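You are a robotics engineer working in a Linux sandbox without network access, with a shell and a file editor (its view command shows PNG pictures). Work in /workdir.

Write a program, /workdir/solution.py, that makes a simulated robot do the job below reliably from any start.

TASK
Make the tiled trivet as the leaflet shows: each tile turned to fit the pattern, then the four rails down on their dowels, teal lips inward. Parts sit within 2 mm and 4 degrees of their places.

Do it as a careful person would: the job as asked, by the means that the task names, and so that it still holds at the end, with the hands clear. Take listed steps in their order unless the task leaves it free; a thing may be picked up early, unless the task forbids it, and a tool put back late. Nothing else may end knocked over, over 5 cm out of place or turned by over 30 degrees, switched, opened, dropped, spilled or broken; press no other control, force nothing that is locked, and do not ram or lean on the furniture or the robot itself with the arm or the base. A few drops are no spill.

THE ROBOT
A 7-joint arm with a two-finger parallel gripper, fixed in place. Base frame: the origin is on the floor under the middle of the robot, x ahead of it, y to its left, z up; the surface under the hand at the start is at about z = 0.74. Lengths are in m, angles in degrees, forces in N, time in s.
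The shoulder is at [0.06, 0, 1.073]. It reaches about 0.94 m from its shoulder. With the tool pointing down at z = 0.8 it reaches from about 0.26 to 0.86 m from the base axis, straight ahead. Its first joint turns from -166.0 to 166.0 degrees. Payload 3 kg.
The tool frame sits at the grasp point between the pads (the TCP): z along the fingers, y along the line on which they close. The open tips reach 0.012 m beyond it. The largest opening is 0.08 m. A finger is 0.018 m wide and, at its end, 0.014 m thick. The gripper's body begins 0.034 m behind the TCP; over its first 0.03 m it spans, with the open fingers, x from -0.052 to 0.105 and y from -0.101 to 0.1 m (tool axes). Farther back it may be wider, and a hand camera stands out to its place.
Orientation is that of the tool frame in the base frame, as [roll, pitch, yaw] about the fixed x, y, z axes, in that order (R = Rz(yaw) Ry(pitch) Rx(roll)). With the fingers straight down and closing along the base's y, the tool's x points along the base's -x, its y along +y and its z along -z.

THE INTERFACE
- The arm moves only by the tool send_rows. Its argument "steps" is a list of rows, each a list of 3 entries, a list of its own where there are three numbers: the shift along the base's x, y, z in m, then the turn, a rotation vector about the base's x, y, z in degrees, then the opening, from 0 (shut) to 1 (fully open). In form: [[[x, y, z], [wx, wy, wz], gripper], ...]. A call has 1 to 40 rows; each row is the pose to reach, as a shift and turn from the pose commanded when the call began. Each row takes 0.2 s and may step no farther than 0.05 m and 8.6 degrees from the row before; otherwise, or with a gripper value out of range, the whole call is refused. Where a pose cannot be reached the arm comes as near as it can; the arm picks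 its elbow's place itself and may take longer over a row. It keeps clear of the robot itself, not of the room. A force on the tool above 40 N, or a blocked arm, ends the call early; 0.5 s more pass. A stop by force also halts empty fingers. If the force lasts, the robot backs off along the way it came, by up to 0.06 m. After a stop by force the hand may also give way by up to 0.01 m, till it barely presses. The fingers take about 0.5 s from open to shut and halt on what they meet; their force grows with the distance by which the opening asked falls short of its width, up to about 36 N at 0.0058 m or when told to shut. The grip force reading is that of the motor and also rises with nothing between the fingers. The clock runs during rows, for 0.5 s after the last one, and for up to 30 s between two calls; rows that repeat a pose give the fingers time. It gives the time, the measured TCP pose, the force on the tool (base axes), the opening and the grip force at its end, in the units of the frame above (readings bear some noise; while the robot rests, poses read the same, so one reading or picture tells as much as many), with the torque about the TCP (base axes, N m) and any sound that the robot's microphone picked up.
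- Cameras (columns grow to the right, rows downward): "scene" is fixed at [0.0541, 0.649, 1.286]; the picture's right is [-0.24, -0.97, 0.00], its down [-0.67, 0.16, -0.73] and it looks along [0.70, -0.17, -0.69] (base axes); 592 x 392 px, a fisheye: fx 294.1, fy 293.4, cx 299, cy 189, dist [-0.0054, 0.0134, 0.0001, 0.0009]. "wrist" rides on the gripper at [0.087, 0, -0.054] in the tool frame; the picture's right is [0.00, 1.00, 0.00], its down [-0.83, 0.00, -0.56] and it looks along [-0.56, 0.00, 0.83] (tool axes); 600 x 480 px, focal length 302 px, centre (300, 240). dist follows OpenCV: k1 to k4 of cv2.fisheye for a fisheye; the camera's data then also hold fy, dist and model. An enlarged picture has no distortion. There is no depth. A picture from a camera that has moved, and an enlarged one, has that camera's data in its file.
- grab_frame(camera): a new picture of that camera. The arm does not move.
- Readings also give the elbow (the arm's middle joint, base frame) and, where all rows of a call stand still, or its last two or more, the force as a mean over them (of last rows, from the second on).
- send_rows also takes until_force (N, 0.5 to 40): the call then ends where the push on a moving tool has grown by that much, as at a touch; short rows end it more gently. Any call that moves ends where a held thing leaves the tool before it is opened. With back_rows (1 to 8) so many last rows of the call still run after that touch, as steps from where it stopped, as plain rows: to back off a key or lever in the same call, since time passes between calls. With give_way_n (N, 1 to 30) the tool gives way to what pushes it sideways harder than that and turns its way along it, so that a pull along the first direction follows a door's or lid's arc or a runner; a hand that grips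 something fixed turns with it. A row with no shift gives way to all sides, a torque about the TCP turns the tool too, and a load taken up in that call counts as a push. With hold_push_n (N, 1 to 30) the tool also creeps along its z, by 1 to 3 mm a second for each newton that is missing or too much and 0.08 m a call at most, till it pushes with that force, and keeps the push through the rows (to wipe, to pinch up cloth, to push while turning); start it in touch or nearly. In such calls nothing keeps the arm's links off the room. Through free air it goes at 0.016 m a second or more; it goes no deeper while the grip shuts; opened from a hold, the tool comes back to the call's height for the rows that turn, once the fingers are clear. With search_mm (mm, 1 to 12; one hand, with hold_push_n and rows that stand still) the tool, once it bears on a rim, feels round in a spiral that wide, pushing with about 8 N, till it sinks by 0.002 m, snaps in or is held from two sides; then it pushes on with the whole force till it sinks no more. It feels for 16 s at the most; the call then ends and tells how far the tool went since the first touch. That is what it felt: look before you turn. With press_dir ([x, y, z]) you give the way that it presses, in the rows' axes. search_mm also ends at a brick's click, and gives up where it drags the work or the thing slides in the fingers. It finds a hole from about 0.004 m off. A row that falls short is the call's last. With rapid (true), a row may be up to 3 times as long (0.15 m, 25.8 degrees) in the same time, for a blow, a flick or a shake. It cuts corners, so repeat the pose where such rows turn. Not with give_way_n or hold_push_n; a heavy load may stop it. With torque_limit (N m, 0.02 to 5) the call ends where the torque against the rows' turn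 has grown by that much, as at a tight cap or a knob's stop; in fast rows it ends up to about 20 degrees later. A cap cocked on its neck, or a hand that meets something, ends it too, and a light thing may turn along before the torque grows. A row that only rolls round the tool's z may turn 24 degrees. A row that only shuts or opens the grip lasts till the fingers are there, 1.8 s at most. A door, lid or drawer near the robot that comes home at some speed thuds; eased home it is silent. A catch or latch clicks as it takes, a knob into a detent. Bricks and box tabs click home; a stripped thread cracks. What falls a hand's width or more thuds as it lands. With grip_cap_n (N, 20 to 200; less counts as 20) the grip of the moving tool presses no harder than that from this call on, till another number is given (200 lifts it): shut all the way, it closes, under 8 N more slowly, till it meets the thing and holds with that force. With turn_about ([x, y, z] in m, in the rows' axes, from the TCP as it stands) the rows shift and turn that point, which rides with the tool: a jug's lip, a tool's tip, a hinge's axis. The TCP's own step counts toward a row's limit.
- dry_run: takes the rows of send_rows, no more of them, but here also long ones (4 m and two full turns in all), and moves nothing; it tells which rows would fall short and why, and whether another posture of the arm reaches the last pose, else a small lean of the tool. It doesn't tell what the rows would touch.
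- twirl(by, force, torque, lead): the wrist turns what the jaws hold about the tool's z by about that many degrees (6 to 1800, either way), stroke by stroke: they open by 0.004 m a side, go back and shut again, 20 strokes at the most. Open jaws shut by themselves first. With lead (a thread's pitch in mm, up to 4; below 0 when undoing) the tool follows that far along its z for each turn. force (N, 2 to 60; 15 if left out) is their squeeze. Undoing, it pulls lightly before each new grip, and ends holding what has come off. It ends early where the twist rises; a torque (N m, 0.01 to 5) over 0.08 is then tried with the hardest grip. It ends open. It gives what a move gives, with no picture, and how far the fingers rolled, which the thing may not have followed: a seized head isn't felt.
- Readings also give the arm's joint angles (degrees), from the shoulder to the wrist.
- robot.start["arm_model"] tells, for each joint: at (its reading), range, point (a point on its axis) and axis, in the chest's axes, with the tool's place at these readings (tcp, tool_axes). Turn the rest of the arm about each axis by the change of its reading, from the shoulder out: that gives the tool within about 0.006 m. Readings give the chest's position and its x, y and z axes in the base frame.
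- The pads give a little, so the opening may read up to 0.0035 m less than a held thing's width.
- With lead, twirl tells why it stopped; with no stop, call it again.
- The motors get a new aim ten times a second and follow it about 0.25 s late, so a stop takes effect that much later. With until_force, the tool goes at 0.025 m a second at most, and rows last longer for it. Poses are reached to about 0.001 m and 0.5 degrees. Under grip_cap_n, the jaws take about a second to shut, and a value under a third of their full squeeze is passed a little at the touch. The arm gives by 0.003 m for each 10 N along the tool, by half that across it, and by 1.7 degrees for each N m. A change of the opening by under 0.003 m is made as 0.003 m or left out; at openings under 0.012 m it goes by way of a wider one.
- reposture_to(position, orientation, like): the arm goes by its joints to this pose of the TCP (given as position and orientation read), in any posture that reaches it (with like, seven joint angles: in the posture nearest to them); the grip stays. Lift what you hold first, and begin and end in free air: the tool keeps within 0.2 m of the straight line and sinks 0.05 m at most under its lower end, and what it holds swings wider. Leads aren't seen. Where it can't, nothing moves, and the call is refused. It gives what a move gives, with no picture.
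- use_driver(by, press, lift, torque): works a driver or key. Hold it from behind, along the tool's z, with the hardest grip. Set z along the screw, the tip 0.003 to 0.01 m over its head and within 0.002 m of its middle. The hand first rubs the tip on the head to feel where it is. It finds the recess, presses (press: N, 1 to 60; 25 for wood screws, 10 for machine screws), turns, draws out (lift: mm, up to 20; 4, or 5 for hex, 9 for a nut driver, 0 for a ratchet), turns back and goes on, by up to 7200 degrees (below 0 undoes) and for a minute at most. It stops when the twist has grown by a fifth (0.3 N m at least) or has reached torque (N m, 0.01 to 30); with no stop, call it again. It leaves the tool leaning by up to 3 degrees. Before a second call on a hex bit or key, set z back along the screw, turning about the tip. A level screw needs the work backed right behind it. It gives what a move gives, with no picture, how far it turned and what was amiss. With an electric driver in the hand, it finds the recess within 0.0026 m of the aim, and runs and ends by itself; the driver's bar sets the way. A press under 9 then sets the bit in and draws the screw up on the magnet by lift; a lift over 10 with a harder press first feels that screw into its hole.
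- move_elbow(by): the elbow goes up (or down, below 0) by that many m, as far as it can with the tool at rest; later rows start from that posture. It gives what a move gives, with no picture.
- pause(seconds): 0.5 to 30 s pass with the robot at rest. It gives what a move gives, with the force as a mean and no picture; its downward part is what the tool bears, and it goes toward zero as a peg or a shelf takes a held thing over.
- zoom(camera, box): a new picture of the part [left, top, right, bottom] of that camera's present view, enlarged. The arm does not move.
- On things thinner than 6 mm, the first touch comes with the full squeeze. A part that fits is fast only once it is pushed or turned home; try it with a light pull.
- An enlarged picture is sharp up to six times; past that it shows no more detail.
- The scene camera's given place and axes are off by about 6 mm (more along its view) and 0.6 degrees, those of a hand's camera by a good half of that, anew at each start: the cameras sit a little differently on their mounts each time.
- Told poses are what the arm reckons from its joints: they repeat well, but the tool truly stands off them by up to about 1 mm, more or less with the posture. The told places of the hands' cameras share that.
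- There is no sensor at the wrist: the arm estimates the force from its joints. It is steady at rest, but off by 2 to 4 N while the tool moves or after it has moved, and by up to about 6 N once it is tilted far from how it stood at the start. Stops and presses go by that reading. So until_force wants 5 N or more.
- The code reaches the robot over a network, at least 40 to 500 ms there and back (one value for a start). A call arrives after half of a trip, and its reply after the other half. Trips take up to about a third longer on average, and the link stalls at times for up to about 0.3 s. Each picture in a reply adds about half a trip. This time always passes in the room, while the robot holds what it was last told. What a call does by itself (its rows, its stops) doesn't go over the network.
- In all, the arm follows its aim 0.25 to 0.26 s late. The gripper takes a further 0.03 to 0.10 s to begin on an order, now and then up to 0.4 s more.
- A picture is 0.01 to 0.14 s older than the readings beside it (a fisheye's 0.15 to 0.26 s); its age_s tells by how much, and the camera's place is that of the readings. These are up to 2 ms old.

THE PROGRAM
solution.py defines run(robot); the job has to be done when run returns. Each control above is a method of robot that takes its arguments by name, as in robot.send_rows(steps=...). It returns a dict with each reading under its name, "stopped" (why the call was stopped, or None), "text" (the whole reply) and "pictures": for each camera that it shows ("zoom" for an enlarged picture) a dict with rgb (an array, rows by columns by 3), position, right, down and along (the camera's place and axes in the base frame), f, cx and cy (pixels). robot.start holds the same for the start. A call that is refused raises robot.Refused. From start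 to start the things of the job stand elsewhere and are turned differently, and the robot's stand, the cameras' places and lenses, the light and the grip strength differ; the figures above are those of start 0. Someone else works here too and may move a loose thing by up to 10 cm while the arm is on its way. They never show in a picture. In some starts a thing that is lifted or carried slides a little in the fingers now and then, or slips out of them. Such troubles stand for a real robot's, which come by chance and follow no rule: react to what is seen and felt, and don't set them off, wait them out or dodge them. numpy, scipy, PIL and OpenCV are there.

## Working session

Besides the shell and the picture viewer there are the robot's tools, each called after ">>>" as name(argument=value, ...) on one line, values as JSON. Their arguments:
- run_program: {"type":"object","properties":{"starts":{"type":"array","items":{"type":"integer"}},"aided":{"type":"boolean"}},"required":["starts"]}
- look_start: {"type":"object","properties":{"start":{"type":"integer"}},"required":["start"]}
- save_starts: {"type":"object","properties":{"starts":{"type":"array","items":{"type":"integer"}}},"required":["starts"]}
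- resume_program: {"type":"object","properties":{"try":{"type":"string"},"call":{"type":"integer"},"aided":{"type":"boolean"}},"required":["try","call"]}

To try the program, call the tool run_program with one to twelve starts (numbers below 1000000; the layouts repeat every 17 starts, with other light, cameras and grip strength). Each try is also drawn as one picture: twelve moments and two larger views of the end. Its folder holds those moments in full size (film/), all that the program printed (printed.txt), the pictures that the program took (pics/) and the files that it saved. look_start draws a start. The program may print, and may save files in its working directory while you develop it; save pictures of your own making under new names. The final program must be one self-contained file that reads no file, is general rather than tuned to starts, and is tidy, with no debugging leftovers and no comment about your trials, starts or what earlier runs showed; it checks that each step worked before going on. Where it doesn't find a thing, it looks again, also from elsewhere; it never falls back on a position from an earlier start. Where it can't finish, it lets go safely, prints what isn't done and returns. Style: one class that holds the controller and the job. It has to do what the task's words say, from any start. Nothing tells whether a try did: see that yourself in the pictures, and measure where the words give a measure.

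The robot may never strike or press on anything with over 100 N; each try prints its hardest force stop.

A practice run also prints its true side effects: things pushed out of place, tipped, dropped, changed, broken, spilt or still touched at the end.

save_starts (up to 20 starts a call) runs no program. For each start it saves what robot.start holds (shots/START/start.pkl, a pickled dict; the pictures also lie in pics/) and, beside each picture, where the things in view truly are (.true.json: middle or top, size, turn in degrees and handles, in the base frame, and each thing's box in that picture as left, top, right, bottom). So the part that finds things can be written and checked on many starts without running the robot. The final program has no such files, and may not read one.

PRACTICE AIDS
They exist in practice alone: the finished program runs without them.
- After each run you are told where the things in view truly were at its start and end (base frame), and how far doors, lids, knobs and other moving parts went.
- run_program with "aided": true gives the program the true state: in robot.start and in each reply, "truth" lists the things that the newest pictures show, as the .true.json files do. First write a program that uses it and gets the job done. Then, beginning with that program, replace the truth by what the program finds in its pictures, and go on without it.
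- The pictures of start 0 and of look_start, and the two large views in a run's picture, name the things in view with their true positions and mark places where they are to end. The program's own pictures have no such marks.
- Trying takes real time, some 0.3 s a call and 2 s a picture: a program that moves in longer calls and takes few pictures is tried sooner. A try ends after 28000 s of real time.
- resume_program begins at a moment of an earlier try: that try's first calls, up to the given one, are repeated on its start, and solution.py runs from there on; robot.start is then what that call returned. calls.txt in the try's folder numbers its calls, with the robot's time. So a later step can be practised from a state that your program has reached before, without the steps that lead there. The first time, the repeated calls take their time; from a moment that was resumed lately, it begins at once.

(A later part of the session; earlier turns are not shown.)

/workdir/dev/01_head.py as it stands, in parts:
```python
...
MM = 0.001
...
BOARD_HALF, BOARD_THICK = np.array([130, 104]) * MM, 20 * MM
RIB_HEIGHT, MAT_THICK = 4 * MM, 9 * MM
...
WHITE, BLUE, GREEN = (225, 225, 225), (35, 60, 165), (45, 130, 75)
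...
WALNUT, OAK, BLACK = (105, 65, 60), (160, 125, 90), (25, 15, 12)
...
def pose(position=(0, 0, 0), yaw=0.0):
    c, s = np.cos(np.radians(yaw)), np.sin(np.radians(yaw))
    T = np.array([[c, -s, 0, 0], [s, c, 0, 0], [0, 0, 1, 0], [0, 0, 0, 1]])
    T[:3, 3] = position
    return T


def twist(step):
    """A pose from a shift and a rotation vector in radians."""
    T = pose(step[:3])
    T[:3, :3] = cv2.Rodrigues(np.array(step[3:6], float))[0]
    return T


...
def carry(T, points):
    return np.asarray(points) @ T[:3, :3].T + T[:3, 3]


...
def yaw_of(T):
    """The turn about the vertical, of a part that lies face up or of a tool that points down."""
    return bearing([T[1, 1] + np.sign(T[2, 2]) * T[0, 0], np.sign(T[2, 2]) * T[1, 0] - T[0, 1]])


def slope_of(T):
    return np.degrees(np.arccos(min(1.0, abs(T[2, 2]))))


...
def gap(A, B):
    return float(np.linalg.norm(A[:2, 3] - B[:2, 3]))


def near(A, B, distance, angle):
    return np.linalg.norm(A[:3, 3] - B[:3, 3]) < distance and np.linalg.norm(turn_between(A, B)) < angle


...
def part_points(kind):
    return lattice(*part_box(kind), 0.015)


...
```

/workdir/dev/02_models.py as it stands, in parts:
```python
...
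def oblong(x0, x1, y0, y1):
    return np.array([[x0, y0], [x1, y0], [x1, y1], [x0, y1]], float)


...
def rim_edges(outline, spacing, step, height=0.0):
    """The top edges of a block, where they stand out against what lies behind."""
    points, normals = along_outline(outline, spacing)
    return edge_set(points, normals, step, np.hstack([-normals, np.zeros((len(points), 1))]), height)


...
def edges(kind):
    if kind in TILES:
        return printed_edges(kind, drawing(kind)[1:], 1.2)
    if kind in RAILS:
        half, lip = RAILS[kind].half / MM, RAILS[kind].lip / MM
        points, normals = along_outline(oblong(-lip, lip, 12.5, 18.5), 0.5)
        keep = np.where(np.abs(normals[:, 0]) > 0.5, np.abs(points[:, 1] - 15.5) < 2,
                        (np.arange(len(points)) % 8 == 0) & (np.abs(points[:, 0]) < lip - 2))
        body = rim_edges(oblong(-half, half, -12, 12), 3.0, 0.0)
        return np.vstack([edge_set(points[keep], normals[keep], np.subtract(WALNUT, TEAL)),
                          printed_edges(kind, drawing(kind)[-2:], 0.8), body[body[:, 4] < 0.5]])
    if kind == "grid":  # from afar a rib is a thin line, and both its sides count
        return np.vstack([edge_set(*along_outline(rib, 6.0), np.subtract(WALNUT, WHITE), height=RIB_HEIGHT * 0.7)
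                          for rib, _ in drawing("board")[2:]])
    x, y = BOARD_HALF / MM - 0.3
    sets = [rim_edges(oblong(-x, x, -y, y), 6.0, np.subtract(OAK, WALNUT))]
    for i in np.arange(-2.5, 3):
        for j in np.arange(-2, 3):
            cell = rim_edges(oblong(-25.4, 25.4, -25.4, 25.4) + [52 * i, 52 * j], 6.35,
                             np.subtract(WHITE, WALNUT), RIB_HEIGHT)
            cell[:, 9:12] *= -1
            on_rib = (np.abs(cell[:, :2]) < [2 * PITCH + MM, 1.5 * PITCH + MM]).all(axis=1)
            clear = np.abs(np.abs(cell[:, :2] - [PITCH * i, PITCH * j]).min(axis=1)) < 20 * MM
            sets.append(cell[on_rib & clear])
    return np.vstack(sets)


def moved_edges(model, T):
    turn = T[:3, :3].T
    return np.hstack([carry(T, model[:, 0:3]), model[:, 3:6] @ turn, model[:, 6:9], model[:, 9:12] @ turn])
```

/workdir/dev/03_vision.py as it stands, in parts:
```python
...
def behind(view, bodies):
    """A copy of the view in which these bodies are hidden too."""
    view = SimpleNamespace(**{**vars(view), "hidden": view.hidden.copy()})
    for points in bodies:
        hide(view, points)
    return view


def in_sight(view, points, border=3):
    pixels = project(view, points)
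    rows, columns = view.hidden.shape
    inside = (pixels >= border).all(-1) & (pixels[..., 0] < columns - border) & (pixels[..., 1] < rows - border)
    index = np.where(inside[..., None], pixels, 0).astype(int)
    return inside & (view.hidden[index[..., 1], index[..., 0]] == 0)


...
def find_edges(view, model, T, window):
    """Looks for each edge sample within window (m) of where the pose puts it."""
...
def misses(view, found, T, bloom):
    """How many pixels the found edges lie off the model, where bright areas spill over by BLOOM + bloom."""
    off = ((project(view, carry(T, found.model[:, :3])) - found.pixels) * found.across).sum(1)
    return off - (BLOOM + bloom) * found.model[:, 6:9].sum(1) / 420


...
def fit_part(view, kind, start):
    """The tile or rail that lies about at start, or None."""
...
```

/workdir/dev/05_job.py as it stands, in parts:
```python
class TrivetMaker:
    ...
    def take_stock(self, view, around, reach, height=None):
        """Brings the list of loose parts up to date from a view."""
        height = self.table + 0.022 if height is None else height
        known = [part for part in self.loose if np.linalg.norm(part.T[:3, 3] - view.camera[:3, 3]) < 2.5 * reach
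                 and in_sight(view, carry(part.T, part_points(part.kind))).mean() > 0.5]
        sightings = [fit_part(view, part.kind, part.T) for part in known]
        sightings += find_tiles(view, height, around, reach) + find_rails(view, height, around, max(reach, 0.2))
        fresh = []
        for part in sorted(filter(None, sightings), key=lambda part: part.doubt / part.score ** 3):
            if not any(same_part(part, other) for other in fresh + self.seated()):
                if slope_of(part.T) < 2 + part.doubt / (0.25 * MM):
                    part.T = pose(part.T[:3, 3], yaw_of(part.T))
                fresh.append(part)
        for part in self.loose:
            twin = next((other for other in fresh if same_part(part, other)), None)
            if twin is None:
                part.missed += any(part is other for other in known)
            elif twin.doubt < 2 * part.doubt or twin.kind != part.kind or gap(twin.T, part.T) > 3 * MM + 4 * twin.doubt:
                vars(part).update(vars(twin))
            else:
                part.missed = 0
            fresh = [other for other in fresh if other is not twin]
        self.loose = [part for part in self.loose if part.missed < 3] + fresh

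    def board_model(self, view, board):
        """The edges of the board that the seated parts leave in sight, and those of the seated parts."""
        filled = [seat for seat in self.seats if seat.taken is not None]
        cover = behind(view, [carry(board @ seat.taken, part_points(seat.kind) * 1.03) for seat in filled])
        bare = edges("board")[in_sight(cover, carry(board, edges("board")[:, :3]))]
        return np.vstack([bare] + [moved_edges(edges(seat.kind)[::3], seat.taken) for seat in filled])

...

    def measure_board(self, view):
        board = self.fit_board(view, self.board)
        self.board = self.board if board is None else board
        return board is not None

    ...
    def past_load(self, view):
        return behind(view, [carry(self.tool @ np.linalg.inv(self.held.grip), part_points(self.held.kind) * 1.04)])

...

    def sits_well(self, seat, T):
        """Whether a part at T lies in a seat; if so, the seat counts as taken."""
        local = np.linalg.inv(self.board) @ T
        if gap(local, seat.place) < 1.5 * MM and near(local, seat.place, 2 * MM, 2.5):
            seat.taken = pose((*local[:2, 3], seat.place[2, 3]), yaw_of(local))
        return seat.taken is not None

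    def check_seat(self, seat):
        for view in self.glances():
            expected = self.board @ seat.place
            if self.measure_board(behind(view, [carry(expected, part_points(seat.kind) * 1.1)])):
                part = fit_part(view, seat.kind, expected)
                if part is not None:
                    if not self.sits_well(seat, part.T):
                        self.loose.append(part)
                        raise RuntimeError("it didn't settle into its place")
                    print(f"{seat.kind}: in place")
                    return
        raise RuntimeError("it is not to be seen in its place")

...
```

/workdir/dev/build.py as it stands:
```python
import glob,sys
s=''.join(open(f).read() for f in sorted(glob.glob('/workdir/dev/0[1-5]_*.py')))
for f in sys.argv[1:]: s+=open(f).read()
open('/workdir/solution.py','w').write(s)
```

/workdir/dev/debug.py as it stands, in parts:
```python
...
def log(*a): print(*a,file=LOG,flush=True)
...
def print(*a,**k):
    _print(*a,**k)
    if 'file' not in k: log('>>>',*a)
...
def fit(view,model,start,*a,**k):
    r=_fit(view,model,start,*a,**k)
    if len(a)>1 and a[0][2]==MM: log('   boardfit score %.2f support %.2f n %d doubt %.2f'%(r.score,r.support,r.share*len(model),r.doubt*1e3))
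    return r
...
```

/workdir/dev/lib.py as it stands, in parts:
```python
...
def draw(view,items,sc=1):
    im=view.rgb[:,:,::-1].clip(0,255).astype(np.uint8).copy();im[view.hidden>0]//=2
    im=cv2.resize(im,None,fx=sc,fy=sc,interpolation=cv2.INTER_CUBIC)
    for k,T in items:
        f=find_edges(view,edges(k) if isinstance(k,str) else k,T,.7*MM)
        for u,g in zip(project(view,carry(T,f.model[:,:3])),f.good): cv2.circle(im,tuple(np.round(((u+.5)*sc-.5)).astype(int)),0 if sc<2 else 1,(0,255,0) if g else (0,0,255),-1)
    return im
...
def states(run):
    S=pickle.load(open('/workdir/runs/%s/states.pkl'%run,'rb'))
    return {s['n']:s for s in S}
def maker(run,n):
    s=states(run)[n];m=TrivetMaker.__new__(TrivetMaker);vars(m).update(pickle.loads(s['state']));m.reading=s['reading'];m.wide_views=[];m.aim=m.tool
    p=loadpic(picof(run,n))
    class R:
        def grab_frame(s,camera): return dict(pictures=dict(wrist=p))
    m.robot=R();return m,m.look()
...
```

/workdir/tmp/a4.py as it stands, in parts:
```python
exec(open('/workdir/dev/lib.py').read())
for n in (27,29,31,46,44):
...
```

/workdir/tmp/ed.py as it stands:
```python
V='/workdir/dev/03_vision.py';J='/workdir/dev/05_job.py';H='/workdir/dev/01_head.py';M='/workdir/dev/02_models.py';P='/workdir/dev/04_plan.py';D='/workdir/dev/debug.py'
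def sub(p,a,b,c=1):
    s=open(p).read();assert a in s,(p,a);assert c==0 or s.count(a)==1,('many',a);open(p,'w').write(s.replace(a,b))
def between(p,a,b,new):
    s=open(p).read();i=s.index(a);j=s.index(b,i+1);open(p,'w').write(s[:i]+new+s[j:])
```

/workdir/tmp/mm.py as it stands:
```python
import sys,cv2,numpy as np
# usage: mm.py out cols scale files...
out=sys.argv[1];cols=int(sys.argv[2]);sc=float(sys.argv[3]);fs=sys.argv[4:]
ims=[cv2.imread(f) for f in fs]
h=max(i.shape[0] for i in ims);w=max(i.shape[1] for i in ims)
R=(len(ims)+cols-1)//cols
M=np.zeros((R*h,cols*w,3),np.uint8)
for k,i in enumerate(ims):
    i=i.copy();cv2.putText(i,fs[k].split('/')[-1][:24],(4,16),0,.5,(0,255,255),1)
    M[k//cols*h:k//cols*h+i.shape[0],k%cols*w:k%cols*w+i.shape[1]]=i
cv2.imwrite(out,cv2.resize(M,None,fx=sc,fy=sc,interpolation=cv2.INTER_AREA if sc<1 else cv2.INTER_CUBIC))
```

```bash
cd /workdir && python - <<'E'
exec(open('tmp/ed.py').read())
between(J,'    def sits_well','    def check_seat','''    def sits_well(self, seat, T):
        off = np.linalg.inv(self.board @ seat.place) @ T
        return gap(off, np.eye(4)) < 1.8 * MM and abs(off[2, 3]) < 1.8 * MM and near(off, np.eye(4), 1, 2.2)

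''')
sub(J,'''                        raise RuntimeError("it didn't settle into its place")
''','''                        raise RuntimeError("it didn't settle into its place")
                    flat = fit(view, edges(seat.kind), expected, (3 * MM, 3 * MM, 0.1 * MM), (0.01, 0.01, 3), (2.5, 1, 0.7))
                    seat.taken = np.linalg.inv(self.board) @ flat.T
''')
sub(J,"if slope_of(part.T) < 2 + part.doubt / (0.25 * MM):","if slope_of(part.T) < 1.5 + part.doubt / (0.8 * MM):")
sub(J,"gap(twin.T, part.T) > 3 * MM + 4 * twin.doubt","gap(twin.T, part.T) > 3 * MM + 2 * twin.doubt")
E
python dev/build.py dev/debug.py
```

```text
(no output)
```

>>> run_program(starts=[13])

```text
start 13: the program ran to its end; ended at 334 s after 228 calls; force stops 0; side effects: none; picture: runs/013_start13/film.png
truly, at the start (base frame, m): blue tile middle [0.493, -0.283, 0.754], turned 2.0 degrees; green tile middle [0.649, -0.205, 0.754], turned 0.0 degrees; green tile middle [0.649, -0.127, 0.754], turned 177.0 degrees; blue tile middle [0.57, -0.095, 0.754], turned -15.0 degrees; green tile middle [0.742, -0.318, 0.754], turned 93.0 degrees; yellow tile middle [0.571, -0.283, 0.754], turned -2.0 degrees; yellow tile middle [0.649, -0.283, 0.754], turned 88.0 degrees; green tile middle [0.727, -0.205, 0.754], turned -2.0 degrees; blue tile middle [0.567, -0.216, 0.754], turned 179.0 degrees; green tile middle [0.493, -0.127, 0.754], turned 88.0 degrees; green tile middle [0.745, -0.128, 0.754], turned -68.0 degrees; blue tile middle [0.493, -0.205, 0.754], turned -178.0 degrees; long rail middle [0.634, 0.307, 0.756], turned 175.0 degrees; long rail middle [0.645, 0.426, 0.756], turned 175.0 degrees; short rail middle [0.64, 0.366, 0.756], turned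 175.0 degrees; short rail middle [0.65, 0.486, 0.756], turned 175.0 degrees
truly, at the end (base frame, m): blue tile middle [0.493, -0.283, 0.754], turned 2.0 degrees; green tile middle [0.7, 0.004, 0.767], turned 0.0 degrees; green tile middle [0.7, 0.158, 0.765], turned -180.0 degrees; blue tile middle [0.57, -0.095, 0.754], turned -15.0 degrees; yellow tile middle [0.7, 0.106, 0.765], turned -180.0 degrees; yellow tile middle [0.7, 0.054, 0.765], turned 0.0 degrees; green tile middle [0.727, -0.205, 0.754], turned -2.0 degrees; blue tile middle [0.567, -0.216, 0.754], turned 179.0 degrees; green tile middle [0.493, -0.127, 0.754], turned 88.0 degrees; green tile middle [0.745, -0.128, 0.754], turned -68.0 degrees; blue tile middle [0.493, -0.205, 0.754], turned -178.0 degrees; long rail middle [0.634, 0.307, 0.756], turned 175.0 degrees; long rail middle [0.645, 0.426, 0.756], turned 175.0 degrees; short rail middle [0.64, 0.366, 0.756], turned 175.0 degrees; short rail middle [0.65, 0.486, 0.756], turned 175.0 degrees; trivet base middle [0.7, 0.08, 0.756], turned 90.0 degrees
yellow tile: in place
yellow tile: in place
green tile: in place
green tile: it didn't settle into its place
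green tile: the green tile slipped out of the fingers
green tile: it didn't settle into its place
green tile: it didn't settle into its place
green tile: it didn't settle into its place
green tile: it didn't settle into its place
green tile: it didn't settle into its place
green tile: it didn't settle into its place
green tile: it didn't settle into its place
green tile: it didn't settle into its place
Stopped: a green tile could not be put in its place. Not in place: green tile, green tile, green tile, green tile, green tile, blue tile, blue tile, blue tile, blue tile, short rail, short rail, long rail, long rail
```

```bash
cd /workdir && cat > tmp/brief.sh <<'E'
#!/bin/bash
# brief log: tmp/brief.sh run
grep -v "^   #\|take_stock\|^find_parts" runs/$1/log.txt | sed "s/ cpu [0-9.]*$//" | cut -c1-${2:-170}
E
chmod +x tmp/brief.sh; tmp/brief.sh 013_start13 | sed -n '4,100p'
```

```text
calibrate_camera (array([-0.64,  1.85, -1.26]), array([0.17, 0.1 , 0.44]), '(699.6 80.5 760.0 | 0.0 0.0 89.87)')
choose ('yellow tile', '(647.8 -282.6 762.8 | 0.0 0.0 177.99)', 'grip', '(0.0 0.0 7.3 | y180 s0)', 'cost 0.6 swing 0')
take ('(649.1 -282.4 759.7 | 0.0 0.0 177.84)', 'grip', '(0.1 -0.3 7.3 | -180.0 0.1 0.06)')
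measure_grip (True, '(-0.3 0.1 7.1 | -179.9 0.5 0.11)')
   boardfit score 0.67 support 0.65 n 150 doubt 0.09
measure_board (True, '(699.9 80.8 759.8 | 0.0 0.0 89.90)')
measure_grip (True, '(-0.3 0.1 7.1 | -179.8 0.5 0.08)')
   boardfit score 0.67 support 0.67 n 140 doubt 0.08
measure_board (True, '(699.7 80.6 760.0 | 0.0 0.0 89.89)')
release at (-0.5 -0.4 2.3 | 0.1 -0.0 -0.07)
   boardfit score 0.77 support 0.75 n 176 doubt 0.09
measure_board (True, '(699.7 80.7 759.8 | 0.0 0.0 89.89)')
sits_well (np.True_, '(-0.4 -0.3 0.8 | -0.0 -0.4 -0.09)')
>>> yellow tile: in place
choose ('yellow tile', '(571.2 -282.4 760.4 | -0.8 2.4 87.75)', 'grip', '(0.0 0.0 7.3 | y180 s0)', 'cost 0.4 swing 0')
take ('(571.1 -282.4 759.8 | 0.0 0.0 87.92)', 'grip', '(-0.4 0.0 7.6 | 179.9 -0.1 0.08)')
measure_grip (True, '(-0.5 0.2 7.4 | 180.0 0.1 -0.10)')
   boardfit score 0.85 support 0.81 n 207 doubt 0.07
measure_board (True, '(699.8 81.0 760.1 | 0.0 0.0 89.88)')
measure_grip (True, '(-0.5 0.2 7.4 | 179.9 0.2 -0.08)')
   boardfit score 0.88 support 0.84 n 192 doubt 0.07
measure_board (True, '(699.7 81.2 760.1 | 0.0 0.0 89.87)')
release at (0.2 -0.3 2.9 | -0.0 -0.3 0.01)
   boardfit score 0.86 support 0.84 n 235 doubt 0.07
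measure_board (True, '(699.9 81.3 760.0 | 0.0 0.0 89.83)')
sits_well (np.True_, '(0.8 -0.2 1.0 | -0.3 -0.4 0.43)')
>>> yellow tile: in place
choose ('green tile', '(649.4 -126.4 758.4 | 0.0 0.0 86.86)', 'grip', '(0.0 0.0 7.3 | y-0 s0)', 'cost 0.4 swing 0')
take ('(649.0 -126.8 760.1 | 0.0 0.0 87.01)', 'grip', '(0.3 -0.2 7.3 | 179.9 -0.2 179.89)')
measure_grip (True, '(0.3 -0.2 7.5 | 179.8 -0.0 -179.86)')
   boardfit score 0.77 support 0.75 n 205 doubt 0.09
measure_board (True, '(699.6 80.8 760.1 | 0.0 0.0 89.87)')
measure_grip (True, '(0.2 -0.2 7.6 | 179.8 -0.1 -179.82)')
   boardfit score 0.73 support 0.72 n 191 doubt 0.09
measure_board (True, '(699.5 80.7 760.0 | 0.0 0.0 89.87)')
release at (0.2 -0.0 2.8 | -0.0 0.1 -0.35)
   boardfit score 0.82 support 0.79 n 239 doubt 0.07
measure_board (True, '(699.6 80.7 759.8 | 0.0 0.0 89.83)')
sits_well (np.True_, '(-0.7 -0.1 1.3 | 0.1 0.2 0.05)')
>>> green tile: in place
choose ('green tile', '(648.8 -204.5 760.1 | 0.0 -2.6 -89.94)', 'grip', '(0.0 0.0 7.3 | y180 s0)', 'cost 0.4 swing 0')
take ('(649.1 -205.0 760.3 | 0.0 0.0 -89.90)', 'grip', '(-0.1 0.4 7.8 | -179.9 0.0 0.30)')
measure_grip (True, '(-0.5 0.2 8.0 | -179.9 0.3 0.16)')
   boardfit score 0.77 support 0.74 n 186 doubt 0.23
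measure_board (True, '(700.0 81.9 760.2 | 0.0 0.0 89.84)')
measure_grip (True, '(-0.5 0.1 8.0 | -179.9 0.3 0.17)')
   boardfit score 0.77 support 0.72 n 165 doubt 0.23
measure_board (True, '(699.9 82.1 760.2 | 0.0 0.0 89.84)')
release at (0.3 0.5 4.1 | -0.1 -0.2 -0.10)
   boardfit score 0.81 support 0.77 n 280 doubt 0.20
measure_board (True, '(700.1 81.7 760.0 | 0.0 0.0 89.90)')
sits_well (np.False_, '(0.4 0.2 3.1 | -0.2 3.9 -0.44)')
>>> green tile: it didn't settle into its place
choose ('green tile', '(700.1 3.4 773.1 | -0.2 3.9 -90.54)', 'grip', '(0.0 0.0 7.3 | y180 s0)', 'cost 0.4 swing 0')
take ('(700.0 3.4 773.3 | -0.0 3.9 -90.61)', 'grip', '(0.6 -0.1 8.1 | 179.9 -0.0 0.11)')
>>> green tile: the green tile slipped out of the fingers
   boardfit score 0.85 support 0.78 n 271 doubt 0.34
measure_board (True, '(699.9 80.4 761.2 | 0.0 0.0 89.89)')
choose ('green tile', '(699.6 2.2 771.3 | 0.0 0.0 -90.23)', 'grip', '(0.0 0.0 7.3 | y180 s0)', 'cost 2.2 swing 0')
take ('(699.7 1.5 771.4 | 0.0 0.0 -90.28)', 'grip', '(0.5 -0.1 7.6 | -179.9 0.0 -0.02)')
measure_grip (True, '(0.1 0.1 7.8 | -179.8 0.3 -0.05)')
   boardfit score 0.64 support 0.61 n 180 doubt 0.21
   boardfit score 0.75 support 0.70 n 182 doubt 0.24
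measure_board (True, '(700.1 81.8 760.2 | 0.0 0.0 89.88)')
measure_grip (True, '(0.1 0.1 7.9 | -179.8 0.3 -0.04)')
   boardfit score 0.78 support 0.74 n 160 doubt 0.22
measure_board (True, '(699.8 81.9 760.3 | 0.0 0.0 89.87)')
release at (-0.0 -0.4 4.1 | -0.1 0.1 -0.23)
   boardfit score 0.78 support 0.74 n 281 doubt 0.21
measure_board (True, '(700.0 81.8 759.9 | 0.0 0.0 89.87)')
sits_well (np.False_, '(0.1 -0.2 3.1 | -0.1 4.0 -0.21)')
>>> green tile: it didn't settle into its place
choose ('green tile', '(699.6 3.7 773.0 | -0.1 4.0 -90.34)', 'grip', '(0.0 0.0 7.3 | y180 s0)', 'cost 0.4 swing 0')
take ('(699.7 3.4 773.2 | -0.2 4.0 -90.34)', 'grip', '(-0.7 0.6 7.5 | -179.9 0.1 -0.15)')
measure_grip (True, '(-0.8 0.2 7.7 | 179.8 0.2 -0.18)')
   boardfit score 0.79 support 0.75 n 184 doubt 0.24
measure_board (True, '(699.8 81.7 760.0 | 0.0 0.0 89.88)')
measure_grip (True, '(-0.8 0.2 7.7 | 179.8 0.2 -0.17)')
   boardfit score 0.78 support 0.73 n 156 doubt 0.23
measure_board (True, '(700.0 82.2 760.0 | 0.0 0.0 89.87)')
release at (-0.6 0.0 4.2 | -0.0 0.2 -0.09)
   boardfit score 0.80 support 0.76 n 280 doubt 0.20
measure_board (True, '(699.9 81.7 760.2 | 0.0 0.0 89.89)')
sits_well (np.False_, '(-0.8 0.1 3.1 | -0.3 4.1 -0.09)')
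>>> green tile: it didn't settle into its place
choose ('green tile', '(699.9 4.4 773.2 | -0.3 4.1 -90.20)', 'grip', '(0.0 0.0 7.3 | y180 s0)', 'cost 0.4 swing 0')
take ('(699.8 4.5 773.0 | -0.0 4.0 -90.31)', 'grip', '(0.2 -0.1 7.3 | 179.9 -0.1 -0.19)')
measure_grip (True, '(-0.3 0.2 7.4 | 179.9 -0.1 -0.10)')
   boardfit score 0.80 support 0.76 n 179 doubt 0.24
measure_board (True, '(699.8 82.1 760.2 | 0.0 0.0 89.85)')
measure_grip (True, '(-0.3 0.2 7.4 | 179.9 -0.1 -0.10)')
   boardfit score 0.78 support 0.74 n 151 doubt 0.22
measure_board (True, '(699.9 82.1 760.1 | 0.0 0.0 89.83)')
release at (-0.3 0.3 4.3 | -0.0 0.2 -0.12)
   boardfit score 0.82 support 0.78 n 269 doubt 0.20
measure_board (True, '(699.9 81.9 759.8 | 0.0 0.0 89.88)')
sits_well (np.False_, '(0.0 0.3 3.1 | -0.0 3.9 -0.53)')
```

```bash
cd /workdir && grep -n "grab_frame" -A1 runs/013_start13/log.txt | grep -B1 "measure_grip\|boardfit" | grep -o "#[0-9]*" | tr '\n' ' ' ; cat > tmp/a5.py <<'E'
exec(open('/workdir/dev/lib.py').read())
R='013_start13';ims=[]
B=pose((.6996,.0805,.760),89.87)
for n in list(states(R)):
    if n<28 or n>100: continue
    m,v=maker(R,n)
    if gap(m.tool,B)>.12: continue
    if m.held: v=m.past_load(v)
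    mod=m.board_model(v,B);nb=len(mod)-sum(len(edges(s.kind)[::3]) for s in m.seats if s.taken is not None)
    out=[]
    for x in (mod[:nb],mod[:nb][mod[:nb,2]>0],mod[nb:]):
        if len(x)<20: continue
        s=fit(v,x,B,(.02,.02,MM),(.01,.01,5),(2.5,1.5,1,.7));out.append('%s y%.2f sc%.2f n%d'%(np.round(s.T[:3,3]*1e3,1),yaw_of(s.T),s.score,s.share*len(x)))
    print(n,'held' if m.held else '    ','yaw %4.0f'%yaw_of(m.tool),' | '.join(out))
    ims.append((n,draw(v,[(mod,B)],1.5) if 0 else draw(v,[(mod,B)],2)))
pickle.dump(ims,open('tmp/ims.pkl','wb'))
E
python tmp/a5.py
```

```text
#34 #36 #41 #51 #53 #58 #67 #69 #74 #81 #83 #88 #99 #110 #112 #119 #127 #129 #134 #142 #144 #149 #157 #159 #164 #172 #174 #179 #187 #189 #194 #202 #204 #210 #218 #220 #225 34 held yaw  -90 [699.9  80.8 759.8] y89.90 sc0.67 n150 | [699.9  80.7 759.9] y89.90 sc0.87 n94
36 held yaw  -90 [699.7  80.6 760. ] y89.89 sc0.67 n141 | [699.7  80.6 760.1] y89.89 sc0.87 n91
41      yaw  -90 [699.7  80.7 759.8] y89.89 sc0.72 n199 | [699.7  80.7 759.9] y89.87 sc0.80 n134
51 held yaw   90 [699.8  80.1 760.1] y89.87 sc0.82 n131 | [699.8  80.1 760.2] y89.86 sc0.88 n75 | [699.8  80.8 760.6] y89.86 sc0.96 n75
53 held yaw   90 [699.7  80.2 760.1] y89.85 sc0.88 n117 | [699.8  80.3 760.2] y89.85 sc0.90 n67 | [699.7  81.  760.6] y89.86 sc0.97 n75
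58      yaw   90 [699.9  80.6 760.1] y89.80 sc0.83 n184 | [700.   80.5 760.2] y89.79 sc0.79 n117 | [699.9  81.3 760.5] y89.84 sc0.97 n75
67 held yaw   90 [699.6  80.3 760.1] y89.87 sc0.90 n106 | [699.7  80.3 760.2] y89.87 sc0.85 n67 | [699.6  80.8 760.4] y89.82 sc0.86 n101
69 held yaw   90 [699.5  80.1 760. ] y89.85 sc0.90 n93 | [699.5  80.2 760.1] y89.83 sc0.88 n58 | [699.5  80.7 760.4] y89.78 sc0.86 n102
74      yaw   90 [699.6  80.2 759.8] y89.83 sc0.79 n156 | [699.6  80.2 760. ] y89.87 sc0.78 n92 | [699.6  80.6 760.1] y89.83 sc0.87 n104
81 held yaw   90 [699.8  80.4 760.1] y89.90 sc0.91 n89 | [700.   80.4 760.2] y89.83 sc0.92 n48 | [700.   81.1 760.6] y89.82 sc0.92 n96
83 held yaw   90 [699.9  80.6 760.2] y89.84 sc0.90 n77 | [700.   80.5 760.3] y89.78 sc0.88 n42 | [700.   81.5 760.6] y89.68 sc0.90 n88
88      yaw   90 [700.2  80.4 760. ] y89.82 sc0.80 n140 | [700.3  80.3 760.2] y89.78 sc0.78 n94 | [700.1  81.3 760.3] y89.84 sc0.95 n166
91      yaw   89 [700.   80.5 760.2] y89.84 sc0.74 n161 | [700.2  80.4 760.4] y89.80 sc0.71 n101 | [700.   81.7 760.4] y89.81 sc0.97 n219
99      yaw   90 [699.9  80.2 761.1] y89.88 sc0.84 n187 | [700.1  80.4 760.1] y89.86 sc0.93 n107 | [699.8  81.2 760. ] y89.78 sc0.94 n86
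```

```bash
cd /workdir && python - <<'E'
import json,glob
for s in (13,0):
    f=glob.glob('shots/%d/**/*wrist*.true.json'%s,recursive=True)[0]
    d=json.load(open(f));print(str(d)[:900])
E
cat > tmp/a6.py <<'E'
exec(open('/workdir/dev/lib.py').read())
R='013_start13'
B=pose((.6996,.0805,.760),89.87)
# bundle: mount correction, board pose, rib height, rib half width, tile pose+scale, f scale
obs=[]
tiles={'y1':('yellow tile',pose((.6997,.0545,.770),89.9),41),'y2':('yellow tile',pose((.6997,.1065,.770),-90.1),58),'g1':('green tile',pose((.6997,.1585,.770),89.9),74)}
for n in list(states(R)):
    if n<9 or n>100: continue
    m,v=maker(R,n)
    if gap(m.tool,B)>.12: continue
    v.camera=v.told@twist(maker(R,34)[0].mount)
    if m.held: v=m.past_load(v)
    mod=m.board_model(v,B);nb=len(mod)-sum(len(edges(s.kind)[::3]) for s in m.seats if s.taken is not None);mod=mod[:nb]
    s=fit(v,mod,B,(.02,.02,MM),(.01,.01,5),(2.5,1.5,1,.7))
    obs.append((v,'b',find_edges(v,mod,s.T,.8*MM),n))
    for k,(kind,T,n0) in tiles.items():
        if n>=n0:
            p=fit_part(v,kind,T)
            if p: obs.append((v,k,find_edges(v,edges(kind),p.T,.7*MM),n))
for o in obs: o[0].c0=o[0].camera.copy();o[0].f0=o[0].f
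names='mx my mz rx ry rz f bx by bz byaw ribh ribw rim bloom ty_scale tg_scale'.split()
def res(x,det=False):
    out=[];D=[]
    for v,k,f,n in obs:
        v.camera=v.c0@twist(x[:6]*1e-3);v.f=v.f0*(1+x[6]*1e-3)
        mod=f.model.copy()
        if k=='b':
            T=pose(B[:3,3]+x[7:10]*MM,89.87+x[10]);r=mod[:,2]>0
            mod[r,2]+=x[11]*MM;mod[r,:3]+=mod[r,3:6]*x[12]*MM;mod[~r,:3]+=mod[~r,3:6]*x[13]*MM
        else:
            i=17+4*list(tiles).index(k);T0=tiles[k][1];T=pose(T0[:3,3]+x[i:i+3]*MM,yaw_of(T0)+x[i+3]);mod[:,:2]*=1+x[15+(k=='g1')]*1e-3
        g=SimpleNamespace(**{**vars(f),'model':mod});e=misses(v,g,T,x[14]);out.append(e[f.good])
        if det and k=='b':
            print(n,'rib med %.2f'%np.median(e[f.good&r]),'mad %.2f'%np.median(abs(e[f.good&r])),' rim med %.2f mad %.2f'%(np.median(e[f.good&~r]),np.median(abs(e[f.good&~r]))),'good %.2f %.2f'%(f.good[r].mean(),f.good[~r].mean()))
    return np.concatenate(out+[x[:6]/3,[x[6]/5],[x[9]/.05]])
r=least_squares(res,np.zeros(29),loss='soft_l1',f_scale=.3)
print(dict(zip(names,np.round(r.x,2).tolist())));print(np.round(r.x[17:].reshape(3,4),2));res(r.x,True)
E
python tmp/a6.py
```

```text
{'time_s': 0.0, 'things': [{'name': 'blue tile', 'centre': [0.493, -0.283, 0.754], 'size': [0.048, 0.048, 0.01], 'yaw': 2.0, 'tilt': 0, 'foot_top_z': [0.749, 0.759], 'box': [249, 187, 295, 229]}, {'name': 'green tile', 'centre': [0.649, -0.205, 0.754], 'size': [0.048, 0.048, 0.01], 'yaw': 0.0, 'tilt': 0, 'foot_top_z': [0.749, 0.759], 'box': [316, 290, 351, 318]}, {'name': 'green tile', 'centre': [0.649, -0.127, 0.754], 'size': [0.048, 0.048, 0.01], 'yaw': 177.0, 'tilt': 0, 'foot_top_z': [0.749, 0.759], 'box': [367, 289, 408, 318]}, {'name': 'blue tile', 'centre': [0.57, -0.095, 0.754], 'size': [0.048, 0.048, 0.01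], 'yaw': -15.0, 'tilt': 0, 'foot_top_z': [0.749, 0.759], 'box': [396, 240, 449, 280]}, {'name': 'green tile', 'centre': [0.742, -0.318, 0.754], 'size': [0.048, 0.048, 0.01], 'yaw': 93.0, 'tilt': 0, 'foot_top_z': [0.749, 0.759], 'box': [242, 333, 276, 358]}, {'name': 'yellow tile
{'time_s': 0.0, 'things': [{'name': 'blue tile', 'centre': [0.658, 0.1, 0.754], 'size': [0.048, 0.048, 0.01], 'yaw': -142.0, 'tilt': 0, 'foot_top_z': [0.749, 0.759]}, {'name': 'green tile', 'centre': [0.734, 0.264, 0.754], 'size': [0.048, 0.048, 0.01], 'yaw': -58.0, 'tilt': 0, 'foot_top_z': [0.749, 0.759]}, {'name': 'green tile', 'centre': [0.655, 0.334, 0.754], 'size': [0.048, 0.048, 0.01], 'yaw': -138.0, 'tilt': 0, 'foot_top_z': [0.749, 0.759]}, {'name': 'blue tile', 'centre': [0.575, 0.295, 0.754], 'size': [0.048, 0.048, 0.01], 'yaw': -103.0, 'tilt': 0, 'foot_top_z': [0.749, 0.759]}, {'name': 'green tile', 'centre': [0.849, 0.248, 0.753], 'size': [0.048, 0.048, 0.01], 'yaw': 21.0, 'tilt': 14, 'foot_top_z': [0.74, 0.766], 'box': [482, 342, 501, 361]}, {'name': 'yellow tile', 'centre': [0.71, 0.168, 0.754], 'size': [0.048, 0.048, 0.01], 'yaw': 43.0, 'tilt': 0, 'foot_top_z': [0.749, 0.75
{'mx': -0.06, 'my': 1.18, 'mz': -0.82, 'rx': 2.09, 'ry': 0.73, 'rz': -2.27, 'f': -1.96, 'bx': 0.2, 'by': 0.03, 'bz': 0.86, 'byaw': 0.13, 'ribh': 0.63, 'ribw': -0.08, 'rim': 0.47, 'bloom': 0.0, 'ty_scale': 3.44, 'tg_scale': -3.18}
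[[ 0.39 -0.26  2.22  0.  ]
 [-0.21  0.25  2.19  0.38]
 [ 0.17 -0.38  2.43  0.06]]
9 rib med 0.19 mad 0.20  rim med -0.17 mad 0.25 good 1.00 0.95
11 rib med 0.01 mad 0.16  rim med -0.10 mad 0.31 good 1.00 0.95
13 rib med 0.31 mad 0.32  rim med -0.29 mad 0.30 good 1.00 0.98
16 rib med 0.03 mad 0.16  rim med 0.34 mad 0.35 good 1.00 1.00
18 rib med -0.25 mad 0.26  rim med 0.67 mad 0.70 good 0.99 0.97
20 rib med 0.06 mad 0.20  rim med 0.06 mad 0.19 good 1.00 0.98
34 rib med -0.45 mad 0.51  rim med 0.74 mad 0.78 good 0.98 0.64
36 rib med 0.06 mad 0.49  rim med -0.14 mad 0.96 good 0.99 0.68
41 rib med -0.29 mad 0.40  rim med 0.30 mad 0.30 good 0.96 0.85
51 rib med -0.09 mad 0.31  rim med -0.20 mad 0.25 good 0.97 0.96
53 rib med -0.07 mad 0.19  rim med -0.30 mad 0.33 good 0.99 0.98
58 rib med 0.38 mad 0.48  rim med -0.22 mad 0.39 good 0.94 0.99
67 rib med 0.08 mad 0.26  rim med -0.32 mad 0.33 good 1.00 0.95
69 rib med -0.40 mad 0.46  rim med -0.05 mad 0.31 good 0.97 0.94
74 rib med -0.42 mad 0.55  rim med 0.37 mad 0.42 good 0.93 0.95
81 rib med 0.13 mad 0.17  rim med -0.30 mad 0.43 good 0.96 0.95
83 rib med 0.60 mad 0.60  rim med -0.53 mad 0.53 good 0.93 0.91
88 rib med 0.16 mad 0.35  rim med 0.18 mad 0.24 good 0.95 0.89
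91 rib med 0.35 mad 0.36  rim med -0.30 mad 0.32 good 0.89 0.82
99 rib med 0.27 mad 0.34  rim med -0.28 mad 0.37 good 1.00 0.91
```

```bash
cd /workdir && python - <<'E'
exec(open('tmp/ed.py').read())
sub(M,'''    x, y = BOARD_HALF / MM - 0.3
    sets = [rim_edges(oblong(-x, x, -y, y), 6.0, np.subtract(OAK, WALNUT))]
''','''    x, y = BOARD_HALF / MM + 0.15  # rounded edges show a little under the faces that they bound
    sets = [rim_edges(oblong(-x, x, -y, y), 6.0, np.subtract(OAK, WALNUT), -1.2 * MM)]
''')
sub(M,"np.subtract(WHITE, WALNUT), RIB_HEIGHT)","np.subtract(WHITE, WALNUT), RIB_HEIGHT - 0.6 * MM)")
between(J,'    def board_model','    def measure_board','''    def board_models(self, view, board):
        """The edges of the board that the seated parts leave in sight; then these with the seated parts' edges."""
        filled = [seat for seat in self.seats if seat.taken is not None]
        cover = behind(view, [carry(board @ seat.taken, part_points(seat.kind) * 1.03) for seat in filled])
        bare = edges("board")[in_sight(cover, carry(board, edges("board")[:, :3]))]
        yield bare
        if filled:
            yield np.vstack([bare] + [moved_edges(edges(seat.kind)[::4], seat.taken) for seat in filled])

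    def fit_board(self, view, start):
        """The board's pose if it lies about at start, else None."""
        for windows in ((2.5, 1.5, 1, 0.7), (8, 5, 3, 2, 1, 0.7)):
            for model in self.board_models(view, start):
                seen = fit(view, model, start, (0.02, 0.02, 0.7 * MM), (0.01, 0.01, 5), windows)
                if seen.score > 0.62 and seen.support > 0.4 and seen.share * len(model) > 50 and seen.doubt < 0.7 * MM:
                    return pose(seen.T[:3, 3], yaw_of(seen.T))
        return None

''')
sub(D,"a[0][2]==MM","a[0][2]==.7*MM")
E
python dev/build.py dev/debug.py
```

```text
(no output)
```

>>> run_program(starts=[13])

```text
start 13: the program ran to its end; ended at 774 s after 402 calls; force stops 0; side effects: none; picture: runs/014_start13/film.png
truly, at the start (base frame, m): blue tile middle [0.493, -0.283, 0.754], turned 2.0 degrees; green tile middle [0.649, -0.205, 0.754], turned 0.0 degrees; green tile middle [0.649, -0.127, 0.754], turned 177.0 degrees; blue tile middle [0.57, -0.095, 0.754], turned -15.0 degrees; green tile middle [0.742, -0.318, 0.754], turned 93.0 degrees; yellow tile middle [0.571, -0.283, 0.754], turned -2.0 degrees; yellow tile middle [0.649, -0.283, 0.754], turned 88.0 degrees; green tile middle [0.727, -0.205, 0.754], turned -2.0 degrees; blue tile middle [0.567, -0.216, 0.754], turned 179.0 degrees; green tile middle [0.493, -0.127, 0.754], turned 88.0 degrees; green tile middle [0.745, -0.128, 0.754], turned -68.0 degrees; blue tile middle [0.493, -0.205, 0.754], turned -178.0 degrees; long rail middle [0.634, 0.307, 0.756], turned 175.0 degrees; long rail middle [0.645, 0.426, 0.756], turned 175.0 degrees; short rail middle [0.64, 0.366, 0.756], turned 175.0 degrees; short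 rail middle [0.65, 0.486, 0.756], turned 175.0 degrees
truly, at the end (base frame, m): green tile middle [0.7, 0.158, 0.765], turned -180.0 degrees; blue tile middle [0.648, 0.158, 0.765], turned -90.0 degrees; blue tile middle [0.752, 0.158, 0.765], turned -180.0 degrees; long rail middle [0.634, 0.307, 0.756], turned 175.0 degrees; long rail middle [0.645, 0.426, 0.756], turned 175.0 degrees; short rail middle [0.7, 0.194, 0.767], turned 180.0 degrees; short rail middle [0.65, 0.486, 0.756], turned 175.0 degrees; rail board middle [0.642, 0.398, 0.744], turned 85.0 degrees; trivet base middle [0.7, 0.08, 0.756], turned 90.0 degrees; pink t-shirt middle [0.364, 0.476, 0.773], its own corners (two of the hem, then the upper outer ends) [[0.457, 0.498, 0.746], [0.371, 0.517, 0.742], [0.286, 0.547, 0.742], [0.403, 0.383, 0.741]], the middle of its top edge [0.275, 0.441, 0.755], 22% lying open
yellow tile: in place
yellow tile: in place
green tile: in place
green tile: in place
green tile: in place
green tile: in place
green tile: in place
green tile: in place
blue tile: in place
blue tile: in place
blue tile: in place
blue tile: in place
short rail: a short rail lies too awkwardly to be gripped
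short rail: in place
short rail: a short rail doesn't lie still
short rail: a short rail doesn't lie still
short rail: a short rail doesn't lie still
short rail: a short rail doesn't lie still
short rail: a short rail doesn't lie still
short rail: a short rail doesn't lie still
short rail: a short rail doesn't lie still
short rail: a short rail doesn't lie still
short rail: a short rail doesn't lie still
short rail: a short rail doesn't lie still
Stopped: a short rail could not be put in its place. Not in place: short rail, long rail, long rail
```

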